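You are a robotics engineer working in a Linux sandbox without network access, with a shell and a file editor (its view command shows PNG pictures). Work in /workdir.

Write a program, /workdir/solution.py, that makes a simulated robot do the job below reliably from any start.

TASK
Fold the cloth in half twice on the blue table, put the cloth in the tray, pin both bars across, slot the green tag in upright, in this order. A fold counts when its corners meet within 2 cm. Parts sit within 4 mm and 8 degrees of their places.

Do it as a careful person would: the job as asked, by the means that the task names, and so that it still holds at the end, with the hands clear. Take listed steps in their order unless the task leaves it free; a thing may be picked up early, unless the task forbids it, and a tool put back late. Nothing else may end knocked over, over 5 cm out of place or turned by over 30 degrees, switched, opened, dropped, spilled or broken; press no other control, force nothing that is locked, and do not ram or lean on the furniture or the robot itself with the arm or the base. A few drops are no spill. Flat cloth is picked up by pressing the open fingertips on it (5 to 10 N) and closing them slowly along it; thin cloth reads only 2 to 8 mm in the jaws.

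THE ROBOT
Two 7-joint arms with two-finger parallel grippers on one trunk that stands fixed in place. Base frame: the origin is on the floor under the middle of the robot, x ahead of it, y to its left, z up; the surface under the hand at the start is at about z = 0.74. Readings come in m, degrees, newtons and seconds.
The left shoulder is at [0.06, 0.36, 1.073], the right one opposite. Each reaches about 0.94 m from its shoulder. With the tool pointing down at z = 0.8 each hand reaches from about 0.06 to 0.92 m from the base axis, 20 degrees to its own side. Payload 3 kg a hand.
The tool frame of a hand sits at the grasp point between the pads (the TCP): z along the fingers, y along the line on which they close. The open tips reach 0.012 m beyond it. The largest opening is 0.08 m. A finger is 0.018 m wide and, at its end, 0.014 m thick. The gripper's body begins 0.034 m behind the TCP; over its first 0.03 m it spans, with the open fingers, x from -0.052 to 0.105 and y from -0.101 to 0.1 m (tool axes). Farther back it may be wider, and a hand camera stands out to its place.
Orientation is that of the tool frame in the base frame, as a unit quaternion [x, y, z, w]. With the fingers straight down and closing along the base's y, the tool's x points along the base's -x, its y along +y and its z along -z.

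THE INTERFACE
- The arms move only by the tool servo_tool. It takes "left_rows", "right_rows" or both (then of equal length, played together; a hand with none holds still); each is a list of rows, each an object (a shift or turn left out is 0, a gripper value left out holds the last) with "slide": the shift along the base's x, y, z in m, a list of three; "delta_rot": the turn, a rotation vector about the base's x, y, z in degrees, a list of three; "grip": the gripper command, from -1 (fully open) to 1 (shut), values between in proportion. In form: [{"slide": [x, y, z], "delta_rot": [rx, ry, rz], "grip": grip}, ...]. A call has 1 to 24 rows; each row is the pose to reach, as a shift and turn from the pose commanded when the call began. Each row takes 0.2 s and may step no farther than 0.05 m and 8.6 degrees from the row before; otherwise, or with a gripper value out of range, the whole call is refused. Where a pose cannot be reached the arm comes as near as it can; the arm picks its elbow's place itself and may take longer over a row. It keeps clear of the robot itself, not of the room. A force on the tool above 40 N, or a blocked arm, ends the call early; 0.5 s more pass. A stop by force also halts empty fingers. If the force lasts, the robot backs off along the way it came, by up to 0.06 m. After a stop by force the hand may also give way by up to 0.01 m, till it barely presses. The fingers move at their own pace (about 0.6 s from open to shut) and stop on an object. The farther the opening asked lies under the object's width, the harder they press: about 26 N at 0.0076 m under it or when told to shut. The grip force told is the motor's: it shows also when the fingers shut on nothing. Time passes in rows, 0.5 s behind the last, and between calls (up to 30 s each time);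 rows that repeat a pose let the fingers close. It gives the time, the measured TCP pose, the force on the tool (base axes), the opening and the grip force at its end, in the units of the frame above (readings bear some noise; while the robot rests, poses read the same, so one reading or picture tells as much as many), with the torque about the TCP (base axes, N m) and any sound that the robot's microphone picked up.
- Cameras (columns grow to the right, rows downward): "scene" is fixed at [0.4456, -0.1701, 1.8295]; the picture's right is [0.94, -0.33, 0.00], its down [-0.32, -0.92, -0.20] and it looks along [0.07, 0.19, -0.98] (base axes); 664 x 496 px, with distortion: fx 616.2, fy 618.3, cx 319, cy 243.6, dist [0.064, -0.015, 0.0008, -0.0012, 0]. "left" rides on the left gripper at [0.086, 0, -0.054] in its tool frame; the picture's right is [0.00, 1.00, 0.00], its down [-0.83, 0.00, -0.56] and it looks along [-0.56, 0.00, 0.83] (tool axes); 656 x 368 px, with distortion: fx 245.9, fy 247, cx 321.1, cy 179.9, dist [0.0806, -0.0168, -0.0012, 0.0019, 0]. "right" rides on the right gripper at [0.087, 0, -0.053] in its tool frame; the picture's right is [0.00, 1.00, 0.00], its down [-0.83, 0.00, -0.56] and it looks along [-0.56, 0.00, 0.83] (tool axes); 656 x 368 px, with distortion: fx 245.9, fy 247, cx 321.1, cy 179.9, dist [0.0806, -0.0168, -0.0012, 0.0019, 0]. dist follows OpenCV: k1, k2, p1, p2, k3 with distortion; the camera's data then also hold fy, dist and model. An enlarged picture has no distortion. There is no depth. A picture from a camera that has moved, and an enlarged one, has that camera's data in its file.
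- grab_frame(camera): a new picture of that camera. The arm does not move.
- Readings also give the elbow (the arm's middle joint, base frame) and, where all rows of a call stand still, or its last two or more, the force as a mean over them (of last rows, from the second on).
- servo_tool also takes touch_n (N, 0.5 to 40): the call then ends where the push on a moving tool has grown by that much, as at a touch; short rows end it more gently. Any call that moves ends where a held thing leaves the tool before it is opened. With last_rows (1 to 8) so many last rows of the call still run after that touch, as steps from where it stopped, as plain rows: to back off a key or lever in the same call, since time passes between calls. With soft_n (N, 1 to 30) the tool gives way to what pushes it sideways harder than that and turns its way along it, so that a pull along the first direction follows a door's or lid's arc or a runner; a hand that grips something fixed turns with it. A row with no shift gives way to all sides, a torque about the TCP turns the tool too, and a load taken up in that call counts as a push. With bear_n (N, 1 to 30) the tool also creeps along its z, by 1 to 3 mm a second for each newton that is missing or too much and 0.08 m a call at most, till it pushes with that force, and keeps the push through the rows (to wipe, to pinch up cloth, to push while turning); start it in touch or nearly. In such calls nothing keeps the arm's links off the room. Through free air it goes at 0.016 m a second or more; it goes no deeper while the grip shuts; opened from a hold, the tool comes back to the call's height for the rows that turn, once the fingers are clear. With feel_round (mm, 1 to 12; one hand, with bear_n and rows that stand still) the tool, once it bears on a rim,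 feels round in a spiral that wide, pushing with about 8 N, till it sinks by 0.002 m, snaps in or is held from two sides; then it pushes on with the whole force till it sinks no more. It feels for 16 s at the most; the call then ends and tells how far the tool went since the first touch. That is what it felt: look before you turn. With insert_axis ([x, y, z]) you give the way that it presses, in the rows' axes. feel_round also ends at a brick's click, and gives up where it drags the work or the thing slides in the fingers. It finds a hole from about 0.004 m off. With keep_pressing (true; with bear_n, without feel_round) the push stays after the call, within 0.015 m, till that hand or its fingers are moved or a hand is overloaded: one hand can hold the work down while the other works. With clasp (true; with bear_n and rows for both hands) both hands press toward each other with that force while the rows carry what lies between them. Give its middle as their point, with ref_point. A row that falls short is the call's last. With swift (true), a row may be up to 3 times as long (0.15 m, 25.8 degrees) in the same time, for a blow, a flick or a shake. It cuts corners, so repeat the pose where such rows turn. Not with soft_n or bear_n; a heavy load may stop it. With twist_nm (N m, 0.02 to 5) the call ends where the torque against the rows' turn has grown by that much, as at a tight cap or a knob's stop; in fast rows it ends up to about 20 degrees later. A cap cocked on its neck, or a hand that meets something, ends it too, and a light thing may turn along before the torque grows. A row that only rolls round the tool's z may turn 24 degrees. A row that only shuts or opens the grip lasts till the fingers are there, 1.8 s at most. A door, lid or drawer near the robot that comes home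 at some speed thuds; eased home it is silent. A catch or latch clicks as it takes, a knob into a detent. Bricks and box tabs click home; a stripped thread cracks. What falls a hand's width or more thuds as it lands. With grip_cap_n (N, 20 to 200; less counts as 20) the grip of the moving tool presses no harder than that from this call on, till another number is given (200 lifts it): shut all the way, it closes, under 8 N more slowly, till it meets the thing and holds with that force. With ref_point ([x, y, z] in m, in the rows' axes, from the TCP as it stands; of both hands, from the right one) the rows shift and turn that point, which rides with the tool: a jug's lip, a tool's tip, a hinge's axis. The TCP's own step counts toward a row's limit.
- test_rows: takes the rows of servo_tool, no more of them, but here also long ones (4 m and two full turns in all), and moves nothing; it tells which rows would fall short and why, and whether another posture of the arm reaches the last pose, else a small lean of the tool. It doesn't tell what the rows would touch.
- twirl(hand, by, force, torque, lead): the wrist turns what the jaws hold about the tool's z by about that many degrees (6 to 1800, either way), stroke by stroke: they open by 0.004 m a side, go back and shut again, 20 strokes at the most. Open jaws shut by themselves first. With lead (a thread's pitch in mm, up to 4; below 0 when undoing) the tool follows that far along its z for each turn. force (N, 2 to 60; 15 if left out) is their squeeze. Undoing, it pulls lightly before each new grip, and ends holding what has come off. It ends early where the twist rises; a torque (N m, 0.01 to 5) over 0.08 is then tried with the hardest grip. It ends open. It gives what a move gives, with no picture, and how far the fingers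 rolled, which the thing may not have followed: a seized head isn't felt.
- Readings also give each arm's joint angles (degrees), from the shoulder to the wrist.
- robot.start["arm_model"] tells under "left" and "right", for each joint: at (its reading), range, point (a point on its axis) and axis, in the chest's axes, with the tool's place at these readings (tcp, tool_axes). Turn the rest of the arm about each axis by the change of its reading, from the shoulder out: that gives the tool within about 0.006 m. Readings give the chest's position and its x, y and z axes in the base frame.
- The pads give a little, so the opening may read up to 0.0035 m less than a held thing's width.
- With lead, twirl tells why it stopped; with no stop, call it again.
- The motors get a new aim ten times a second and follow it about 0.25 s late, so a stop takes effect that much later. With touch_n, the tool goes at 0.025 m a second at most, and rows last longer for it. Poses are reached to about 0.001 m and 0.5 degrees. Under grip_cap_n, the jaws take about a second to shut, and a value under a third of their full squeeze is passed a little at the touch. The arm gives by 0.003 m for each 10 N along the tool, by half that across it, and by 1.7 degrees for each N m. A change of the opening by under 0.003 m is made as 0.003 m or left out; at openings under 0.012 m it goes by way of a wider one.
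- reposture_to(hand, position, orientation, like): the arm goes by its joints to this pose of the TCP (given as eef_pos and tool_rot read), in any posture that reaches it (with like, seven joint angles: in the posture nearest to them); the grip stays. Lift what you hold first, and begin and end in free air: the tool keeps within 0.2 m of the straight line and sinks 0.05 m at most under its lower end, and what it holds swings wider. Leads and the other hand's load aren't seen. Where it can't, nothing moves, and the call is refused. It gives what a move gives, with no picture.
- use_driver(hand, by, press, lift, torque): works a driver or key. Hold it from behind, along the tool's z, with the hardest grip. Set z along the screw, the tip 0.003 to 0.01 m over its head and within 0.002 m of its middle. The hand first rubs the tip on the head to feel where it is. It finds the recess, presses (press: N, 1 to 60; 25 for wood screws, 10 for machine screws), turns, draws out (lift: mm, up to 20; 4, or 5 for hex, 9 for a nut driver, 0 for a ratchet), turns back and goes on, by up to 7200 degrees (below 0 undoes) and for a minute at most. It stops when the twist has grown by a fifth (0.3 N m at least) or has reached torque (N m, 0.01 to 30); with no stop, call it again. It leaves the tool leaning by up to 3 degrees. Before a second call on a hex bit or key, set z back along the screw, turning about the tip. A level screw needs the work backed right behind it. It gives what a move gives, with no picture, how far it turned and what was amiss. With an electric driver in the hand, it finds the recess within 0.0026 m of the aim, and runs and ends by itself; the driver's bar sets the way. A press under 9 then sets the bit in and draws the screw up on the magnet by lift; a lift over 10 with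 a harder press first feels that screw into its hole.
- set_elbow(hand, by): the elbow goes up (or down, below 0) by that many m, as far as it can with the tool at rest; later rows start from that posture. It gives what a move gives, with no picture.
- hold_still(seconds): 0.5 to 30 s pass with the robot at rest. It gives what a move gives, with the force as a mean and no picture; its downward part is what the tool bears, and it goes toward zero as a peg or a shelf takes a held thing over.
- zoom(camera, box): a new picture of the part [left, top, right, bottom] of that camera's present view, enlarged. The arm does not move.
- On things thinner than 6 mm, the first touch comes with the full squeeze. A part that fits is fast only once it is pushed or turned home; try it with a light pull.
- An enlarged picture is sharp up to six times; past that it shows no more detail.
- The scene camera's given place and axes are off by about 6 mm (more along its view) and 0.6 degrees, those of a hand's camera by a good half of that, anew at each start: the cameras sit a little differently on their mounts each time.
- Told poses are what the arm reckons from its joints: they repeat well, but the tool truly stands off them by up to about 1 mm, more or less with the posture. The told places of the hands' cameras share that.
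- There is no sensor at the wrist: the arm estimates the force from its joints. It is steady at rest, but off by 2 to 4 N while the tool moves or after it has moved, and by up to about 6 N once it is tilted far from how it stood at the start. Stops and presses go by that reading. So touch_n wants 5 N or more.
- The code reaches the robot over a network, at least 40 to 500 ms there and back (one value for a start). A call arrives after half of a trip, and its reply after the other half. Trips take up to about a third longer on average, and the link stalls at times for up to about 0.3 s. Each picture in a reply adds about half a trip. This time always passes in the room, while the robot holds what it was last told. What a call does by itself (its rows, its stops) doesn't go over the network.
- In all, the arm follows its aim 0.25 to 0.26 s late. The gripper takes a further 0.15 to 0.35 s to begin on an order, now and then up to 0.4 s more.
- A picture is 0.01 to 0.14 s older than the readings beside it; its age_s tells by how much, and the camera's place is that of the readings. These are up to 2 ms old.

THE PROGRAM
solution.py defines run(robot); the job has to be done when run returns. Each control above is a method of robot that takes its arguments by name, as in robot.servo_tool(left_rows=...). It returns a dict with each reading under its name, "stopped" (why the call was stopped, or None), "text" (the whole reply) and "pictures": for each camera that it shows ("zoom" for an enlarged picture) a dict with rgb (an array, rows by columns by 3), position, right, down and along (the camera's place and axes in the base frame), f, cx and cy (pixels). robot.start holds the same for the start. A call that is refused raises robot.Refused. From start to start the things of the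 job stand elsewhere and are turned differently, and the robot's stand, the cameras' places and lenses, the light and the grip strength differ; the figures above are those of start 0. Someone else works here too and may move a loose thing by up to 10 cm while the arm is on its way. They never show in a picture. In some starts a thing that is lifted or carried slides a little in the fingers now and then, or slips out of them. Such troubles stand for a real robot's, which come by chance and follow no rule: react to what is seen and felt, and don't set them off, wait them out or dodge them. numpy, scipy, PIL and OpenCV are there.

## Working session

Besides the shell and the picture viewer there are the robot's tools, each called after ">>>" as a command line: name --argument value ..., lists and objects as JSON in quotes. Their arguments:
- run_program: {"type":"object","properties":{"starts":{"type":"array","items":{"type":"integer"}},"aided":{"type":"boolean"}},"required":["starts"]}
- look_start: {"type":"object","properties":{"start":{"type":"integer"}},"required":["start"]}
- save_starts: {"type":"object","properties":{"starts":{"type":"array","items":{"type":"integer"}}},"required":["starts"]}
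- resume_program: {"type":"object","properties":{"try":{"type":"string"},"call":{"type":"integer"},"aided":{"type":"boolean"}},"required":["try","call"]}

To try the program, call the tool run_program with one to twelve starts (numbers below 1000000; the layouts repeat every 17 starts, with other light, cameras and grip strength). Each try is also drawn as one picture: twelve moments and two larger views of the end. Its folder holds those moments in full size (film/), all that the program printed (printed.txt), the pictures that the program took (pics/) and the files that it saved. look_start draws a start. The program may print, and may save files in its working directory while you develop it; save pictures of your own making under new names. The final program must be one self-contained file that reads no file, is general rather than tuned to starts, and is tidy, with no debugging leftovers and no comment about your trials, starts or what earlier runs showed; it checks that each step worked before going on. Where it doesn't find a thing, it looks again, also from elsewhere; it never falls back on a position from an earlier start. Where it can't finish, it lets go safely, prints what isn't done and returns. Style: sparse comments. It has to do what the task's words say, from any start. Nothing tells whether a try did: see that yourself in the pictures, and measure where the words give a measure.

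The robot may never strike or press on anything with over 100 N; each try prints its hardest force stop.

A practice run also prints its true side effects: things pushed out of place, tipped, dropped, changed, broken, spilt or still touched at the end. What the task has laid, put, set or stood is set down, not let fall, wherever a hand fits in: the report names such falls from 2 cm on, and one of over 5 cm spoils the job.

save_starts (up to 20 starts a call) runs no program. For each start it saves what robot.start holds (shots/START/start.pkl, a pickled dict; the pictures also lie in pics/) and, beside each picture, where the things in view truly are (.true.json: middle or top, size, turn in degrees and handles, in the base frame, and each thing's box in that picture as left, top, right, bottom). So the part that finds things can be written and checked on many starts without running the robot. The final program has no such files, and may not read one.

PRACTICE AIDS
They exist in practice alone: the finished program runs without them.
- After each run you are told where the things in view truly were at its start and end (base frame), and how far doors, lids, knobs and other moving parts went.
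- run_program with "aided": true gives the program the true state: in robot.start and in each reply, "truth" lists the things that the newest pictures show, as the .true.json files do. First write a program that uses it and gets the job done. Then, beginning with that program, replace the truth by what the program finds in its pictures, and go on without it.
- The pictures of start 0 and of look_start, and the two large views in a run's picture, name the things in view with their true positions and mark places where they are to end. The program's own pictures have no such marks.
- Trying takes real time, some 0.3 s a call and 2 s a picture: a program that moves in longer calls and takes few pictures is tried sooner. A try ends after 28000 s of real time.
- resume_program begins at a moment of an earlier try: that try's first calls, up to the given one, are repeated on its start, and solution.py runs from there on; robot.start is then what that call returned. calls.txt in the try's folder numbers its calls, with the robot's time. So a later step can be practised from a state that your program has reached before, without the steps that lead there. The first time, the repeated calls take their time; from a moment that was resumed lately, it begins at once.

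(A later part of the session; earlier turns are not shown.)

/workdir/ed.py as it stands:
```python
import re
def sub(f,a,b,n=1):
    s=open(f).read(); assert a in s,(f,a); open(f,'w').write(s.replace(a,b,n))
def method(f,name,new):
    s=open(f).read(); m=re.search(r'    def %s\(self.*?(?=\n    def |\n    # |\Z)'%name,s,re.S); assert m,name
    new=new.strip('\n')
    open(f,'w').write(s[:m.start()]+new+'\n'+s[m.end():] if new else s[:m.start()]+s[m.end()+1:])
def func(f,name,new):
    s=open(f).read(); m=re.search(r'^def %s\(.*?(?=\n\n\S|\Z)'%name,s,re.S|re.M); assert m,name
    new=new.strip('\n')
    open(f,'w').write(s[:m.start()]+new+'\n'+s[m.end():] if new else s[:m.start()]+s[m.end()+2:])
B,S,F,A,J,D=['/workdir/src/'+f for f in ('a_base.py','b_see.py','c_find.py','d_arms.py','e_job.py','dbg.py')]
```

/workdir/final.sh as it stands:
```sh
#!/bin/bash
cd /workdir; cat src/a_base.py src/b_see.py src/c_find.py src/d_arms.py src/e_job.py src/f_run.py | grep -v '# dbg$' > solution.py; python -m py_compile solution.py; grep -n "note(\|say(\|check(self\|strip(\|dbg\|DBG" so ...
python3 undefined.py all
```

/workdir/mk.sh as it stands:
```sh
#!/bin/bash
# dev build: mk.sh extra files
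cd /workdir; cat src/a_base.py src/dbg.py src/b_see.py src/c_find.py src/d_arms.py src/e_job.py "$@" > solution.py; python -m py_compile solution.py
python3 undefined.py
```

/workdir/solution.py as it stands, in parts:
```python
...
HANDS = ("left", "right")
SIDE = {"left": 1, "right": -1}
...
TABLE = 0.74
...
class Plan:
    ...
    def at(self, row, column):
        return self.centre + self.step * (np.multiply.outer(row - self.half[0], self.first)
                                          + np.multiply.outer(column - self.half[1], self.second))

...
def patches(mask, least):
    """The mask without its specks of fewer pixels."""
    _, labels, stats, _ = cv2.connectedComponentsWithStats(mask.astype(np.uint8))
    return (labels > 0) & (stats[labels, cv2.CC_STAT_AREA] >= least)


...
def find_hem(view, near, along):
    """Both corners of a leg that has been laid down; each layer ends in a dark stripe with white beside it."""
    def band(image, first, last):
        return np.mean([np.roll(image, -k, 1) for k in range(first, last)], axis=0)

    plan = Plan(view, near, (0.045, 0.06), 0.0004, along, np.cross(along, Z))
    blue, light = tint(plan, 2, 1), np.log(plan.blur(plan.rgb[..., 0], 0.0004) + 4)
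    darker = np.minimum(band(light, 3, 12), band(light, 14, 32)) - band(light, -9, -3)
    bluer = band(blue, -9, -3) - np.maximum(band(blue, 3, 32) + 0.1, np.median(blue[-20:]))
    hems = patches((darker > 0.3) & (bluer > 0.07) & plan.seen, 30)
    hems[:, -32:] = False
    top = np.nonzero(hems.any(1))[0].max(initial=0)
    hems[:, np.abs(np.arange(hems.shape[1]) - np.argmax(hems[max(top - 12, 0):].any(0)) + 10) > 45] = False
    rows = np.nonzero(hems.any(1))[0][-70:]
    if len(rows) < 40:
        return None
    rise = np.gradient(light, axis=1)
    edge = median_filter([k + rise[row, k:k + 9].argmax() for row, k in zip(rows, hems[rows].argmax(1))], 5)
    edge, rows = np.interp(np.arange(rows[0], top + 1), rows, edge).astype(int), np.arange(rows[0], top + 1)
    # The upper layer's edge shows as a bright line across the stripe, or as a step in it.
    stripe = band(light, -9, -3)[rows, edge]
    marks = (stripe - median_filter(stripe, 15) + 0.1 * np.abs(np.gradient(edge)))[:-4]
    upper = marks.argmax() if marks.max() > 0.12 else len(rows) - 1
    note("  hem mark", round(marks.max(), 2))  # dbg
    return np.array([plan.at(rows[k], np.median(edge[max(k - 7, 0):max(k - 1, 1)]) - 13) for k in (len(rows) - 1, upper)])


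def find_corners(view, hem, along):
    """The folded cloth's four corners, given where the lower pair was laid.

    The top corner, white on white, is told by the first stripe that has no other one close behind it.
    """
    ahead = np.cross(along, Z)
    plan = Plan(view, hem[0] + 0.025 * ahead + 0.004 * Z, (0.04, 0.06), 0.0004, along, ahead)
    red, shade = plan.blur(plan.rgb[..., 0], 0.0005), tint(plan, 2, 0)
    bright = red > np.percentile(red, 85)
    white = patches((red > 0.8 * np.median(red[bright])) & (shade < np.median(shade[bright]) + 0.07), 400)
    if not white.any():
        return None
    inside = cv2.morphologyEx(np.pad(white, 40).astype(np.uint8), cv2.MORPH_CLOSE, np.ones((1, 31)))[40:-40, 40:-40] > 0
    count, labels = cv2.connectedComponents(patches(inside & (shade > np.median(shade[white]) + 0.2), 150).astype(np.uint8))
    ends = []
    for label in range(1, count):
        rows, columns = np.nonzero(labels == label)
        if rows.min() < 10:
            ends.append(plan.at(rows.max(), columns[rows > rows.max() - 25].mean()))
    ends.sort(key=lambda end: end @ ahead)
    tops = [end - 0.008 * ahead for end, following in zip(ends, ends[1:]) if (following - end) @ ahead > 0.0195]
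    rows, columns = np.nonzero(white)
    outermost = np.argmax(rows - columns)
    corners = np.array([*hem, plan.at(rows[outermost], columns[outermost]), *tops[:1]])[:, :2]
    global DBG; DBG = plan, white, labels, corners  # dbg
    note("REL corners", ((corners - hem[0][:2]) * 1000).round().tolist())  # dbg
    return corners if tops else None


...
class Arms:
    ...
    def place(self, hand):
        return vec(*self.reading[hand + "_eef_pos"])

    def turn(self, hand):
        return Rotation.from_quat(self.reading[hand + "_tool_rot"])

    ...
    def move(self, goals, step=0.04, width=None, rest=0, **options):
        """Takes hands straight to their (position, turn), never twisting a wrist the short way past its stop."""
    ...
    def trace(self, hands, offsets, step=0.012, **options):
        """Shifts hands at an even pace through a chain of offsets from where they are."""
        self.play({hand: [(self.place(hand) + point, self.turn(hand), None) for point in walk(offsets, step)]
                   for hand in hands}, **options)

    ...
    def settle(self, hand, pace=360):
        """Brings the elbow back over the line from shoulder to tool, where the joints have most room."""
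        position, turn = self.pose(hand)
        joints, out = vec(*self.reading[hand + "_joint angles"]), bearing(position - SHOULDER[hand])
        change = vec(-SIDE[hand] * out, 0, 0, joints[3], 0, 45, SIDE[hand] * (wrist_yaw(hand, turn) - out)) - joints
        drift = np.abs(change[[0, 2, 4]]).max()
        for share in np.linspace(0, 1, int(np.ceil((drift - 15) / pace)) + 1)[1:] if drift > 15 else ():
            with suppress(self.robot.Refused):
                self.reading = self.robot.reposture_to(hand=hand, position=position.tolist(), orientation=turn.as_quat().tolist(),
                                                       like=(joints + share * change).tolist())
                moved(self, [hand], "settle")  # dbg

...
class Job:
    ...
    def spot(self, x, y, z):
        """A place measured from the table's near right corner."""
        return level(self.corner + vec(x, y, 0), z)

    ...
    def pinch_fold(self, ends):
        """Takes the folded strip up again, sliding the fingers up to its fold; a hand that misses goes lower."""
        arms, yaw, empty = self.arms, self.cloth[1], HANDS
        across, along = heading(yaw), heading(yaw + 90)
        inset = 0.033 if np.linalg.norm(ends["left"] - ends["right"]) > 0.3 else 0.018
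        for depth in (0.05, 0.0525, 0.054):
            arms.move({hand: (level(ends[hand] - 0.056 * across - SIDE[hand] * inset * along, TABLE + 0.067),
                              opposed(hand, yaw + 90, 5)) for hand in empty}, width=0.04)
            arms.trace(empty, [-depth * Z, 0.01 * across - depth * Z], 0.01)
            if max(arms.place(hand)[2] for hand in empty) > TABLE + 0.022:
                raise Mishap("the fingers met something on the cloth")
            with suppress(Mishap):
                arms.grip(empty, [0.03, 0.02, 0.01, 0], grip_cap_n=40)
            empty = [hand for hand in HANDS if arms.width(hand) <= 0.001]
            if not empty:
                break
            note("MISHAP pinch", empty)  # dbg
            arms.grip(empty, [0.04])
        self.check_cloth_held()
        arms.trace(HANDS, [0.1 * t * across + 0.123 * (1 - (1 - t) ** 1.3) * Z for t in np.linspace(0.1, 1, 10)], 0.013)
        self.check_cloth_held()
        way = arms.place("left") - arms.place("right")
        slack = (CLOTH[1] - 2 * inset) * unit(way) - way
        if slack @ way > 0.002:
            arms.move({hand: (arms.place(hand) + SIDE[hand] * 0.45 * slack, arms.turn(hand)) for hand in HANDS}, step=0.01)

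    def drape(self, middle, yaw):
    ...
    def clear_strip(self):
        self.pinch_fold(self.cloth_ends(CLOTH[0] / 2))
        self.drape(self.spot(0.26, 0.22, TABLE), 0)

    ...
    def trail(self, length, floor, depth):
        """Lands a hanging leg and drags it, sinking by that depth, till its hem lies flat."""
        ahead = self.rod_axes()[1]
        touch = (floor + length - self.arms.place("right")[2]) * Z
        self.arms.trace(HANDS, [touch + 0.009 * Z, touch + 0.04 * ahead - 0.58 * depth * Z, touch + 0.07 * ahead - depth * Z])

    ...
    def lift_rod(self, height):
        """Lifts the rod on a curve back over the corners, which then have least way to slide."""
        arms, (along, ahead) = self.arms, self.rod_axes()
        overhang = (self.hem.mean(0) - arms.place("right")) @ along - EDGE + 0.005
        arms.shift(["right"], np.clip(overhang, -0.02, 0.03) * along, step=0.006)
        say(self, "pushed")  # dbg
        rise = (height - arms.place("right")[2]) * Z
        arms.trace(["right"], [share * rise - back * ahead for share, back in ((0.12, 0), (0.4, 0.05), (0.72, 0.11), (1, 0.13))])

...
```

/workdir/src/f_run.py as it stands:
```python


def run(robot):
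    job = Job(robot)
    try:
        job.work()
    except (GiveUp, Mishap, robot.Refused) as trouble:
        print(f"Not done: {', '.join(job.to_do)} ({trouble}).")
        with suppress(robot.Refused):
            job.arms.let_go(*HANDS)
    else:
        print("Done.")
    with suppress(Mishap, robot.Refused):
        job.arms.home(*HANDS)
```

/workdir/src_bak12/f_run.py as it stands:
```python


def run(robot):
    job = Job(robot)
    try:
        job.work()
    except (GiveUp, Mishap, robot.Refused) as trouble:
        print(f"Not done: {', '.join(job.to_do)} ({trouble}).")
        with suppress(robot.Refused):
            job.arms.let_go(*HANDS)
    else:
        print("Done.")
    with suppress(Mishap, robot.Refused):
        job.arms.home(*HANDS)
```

```bash
cd /workdir && PYTHONPATH=. python3 - <<'E'
from ed import *
sub(J,'self.spot(0.26, 0.22, TABLE)','self.spot(0.245, 0.22, TABLE)')
sub(A,'''                self.reading = self.robot.reposture_to(hand=hand, position=position.tolist(), orientation=turn.as_quat().tolist(),
                                                       like=(joints + share * change).tolist())''','''                self.reading = self.robot.reposture_to(
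                    hand=hand, position=position.tolist(), orientation=turn.as_quat().tolist(),
                    like=(joints + share * change).tolist())''')
sub(J,'''        self.arms.trace(HANDS, [touch + 0.009 * Z, touch + 0.04 * ahead - 0.58 * depth * Z, touch + 0.07 * ahead - depth * Z])''','''        self.arms.trace(HANDS, touch + np.array([0.009 * Z, 0.04 * ahead - 0.58 * depth * Z, 0.07 * ahead - depth * Z]))''')
sub(J,'''        arms.trace(["right"], [share * rise - back * ahead for share, back in ((0.12, 0), (0.4, 0.05), (0.72, 0.11), (1, 0.13))])''','''        curve = (0.12, 0), (0.4, 0.05), (0.72, 0.11), (1, 0.13)
        arms.trace(["right"], [share * rise - back * ahead for share, back in curve])''')
E
./final.sh; awk 'length>120 {print FILENAME": "FNR": "length}' solution.py; cat dev/r3.py; cp -r src src_bak13
```

```text
1076:    def clear_strip(self):
1176:    def lift_strip(self):
undefined: {}
unknown attrs: set()
unused: ['run'] []
solution.py: 379: 122
solution.py: 395: 124
solution.py: 1033: 123


def run(robot):
    robot = Counted(robot).fill(); job = Job(robot); arms = job.arms
    A = lambda n, *h: (n, lambda: job.attempt(getattr(job, n), *h, tries=7))
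    P = lambda n: (n, getattr(job, n))
    try:
        steps(robot, job, [P("prepare"), A("fold_lengthwise", *HANDS), P("hang_on_rod"), P("fold_crosswise"), P("stow"), P("pin_bars"), A("slot_tag", *HANDS)])
        arms.home(*HANDS); say(job, "END")
    except Exception:
        import traceback; note("CRASH", traceback.format_exc()[-500:].replace("\n", " | "))
```

```bash
cd /workdir && sed -n '379p;395p;1033p' solution.py; PYTHONPATH=. python3 - <<'E'
from ed import *
sub(F,'''    inside = cv2.morphologyEx(np.pad(white, 40).astype(np.uint8), cv2.MORPH_CLOSE, np.ones((1, 31)))[40:-40, 40:-40] > 0
    count, labels = cv2.connectedComponents(patches(inside & (shade > np.median(shade[white]) + 0.2), 150).astype(np.uint8))
''','''    inside = cv2.morphologyEx(np.pad(white, 40).astype(np.uint8), cv2.MORPH_CLOSE, np.ones((1, 31)))[40:-40, 40:-40] > 0
    stripes = patches(inside & (shade > np.median(shade[white]) + 0.2), 150)
    count, labels = cv2.connectedComponents(stripes.astype(np.uint8))
''')
sub(F,'''    return np.array([plan.at(rows[k], np.median(edge[max(k - 7, 0):max(k - 1, 1)]) - 13) for k in (len(rows) - 1, upper)])''','''    return np.array([plan.at(rows[k], np.median(edge[max(k - 7, 0):max(k - 1, 1)]) - 13)
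                     for k in (len(rows) - 1, upper)])''')
sub(J,'''            arms.move({hand: (arms.place(hand) + SIDE[hand] * 0.45 * slack, arms.turn(hand)) for hand in HANDS}, step=0.01)''','''            arms.move({hand: (arms.place(hand) + SIDE[hand] * 0.45 * slack, arms.turn(hand)) for hand in HANDS},
                      step=0.01)''')
E
./final.sh; awk 'length>120 {print FILENAME": "FNR": "length}' solution.py; ./mk.sh src/f_run.py
```

```text
    return np.array([plan.at(rows[k], np.median(edge[max(k - 7, 0):max(k - 1, 1)]) - 13) for k in (len(rows) - 1, upper)])
    count, labels = cv2.connectedComponents(patches(inside & (shade > np.median(shade[white]) + 0.2), 150).astype(np.uint8))
            arms.move({hand: (arms.place(hand) + SIDE[hand] * 0.45 * slack, arms.turn(hand)) for hand in HANDS}, step=0.01)
1079:    def clear_strip(self):
1179:    def lift_strip(self):
undefined: {}
unknown attrs: set()
unused: ['run'] []
undefined: {}
unknown attrs: set()
```

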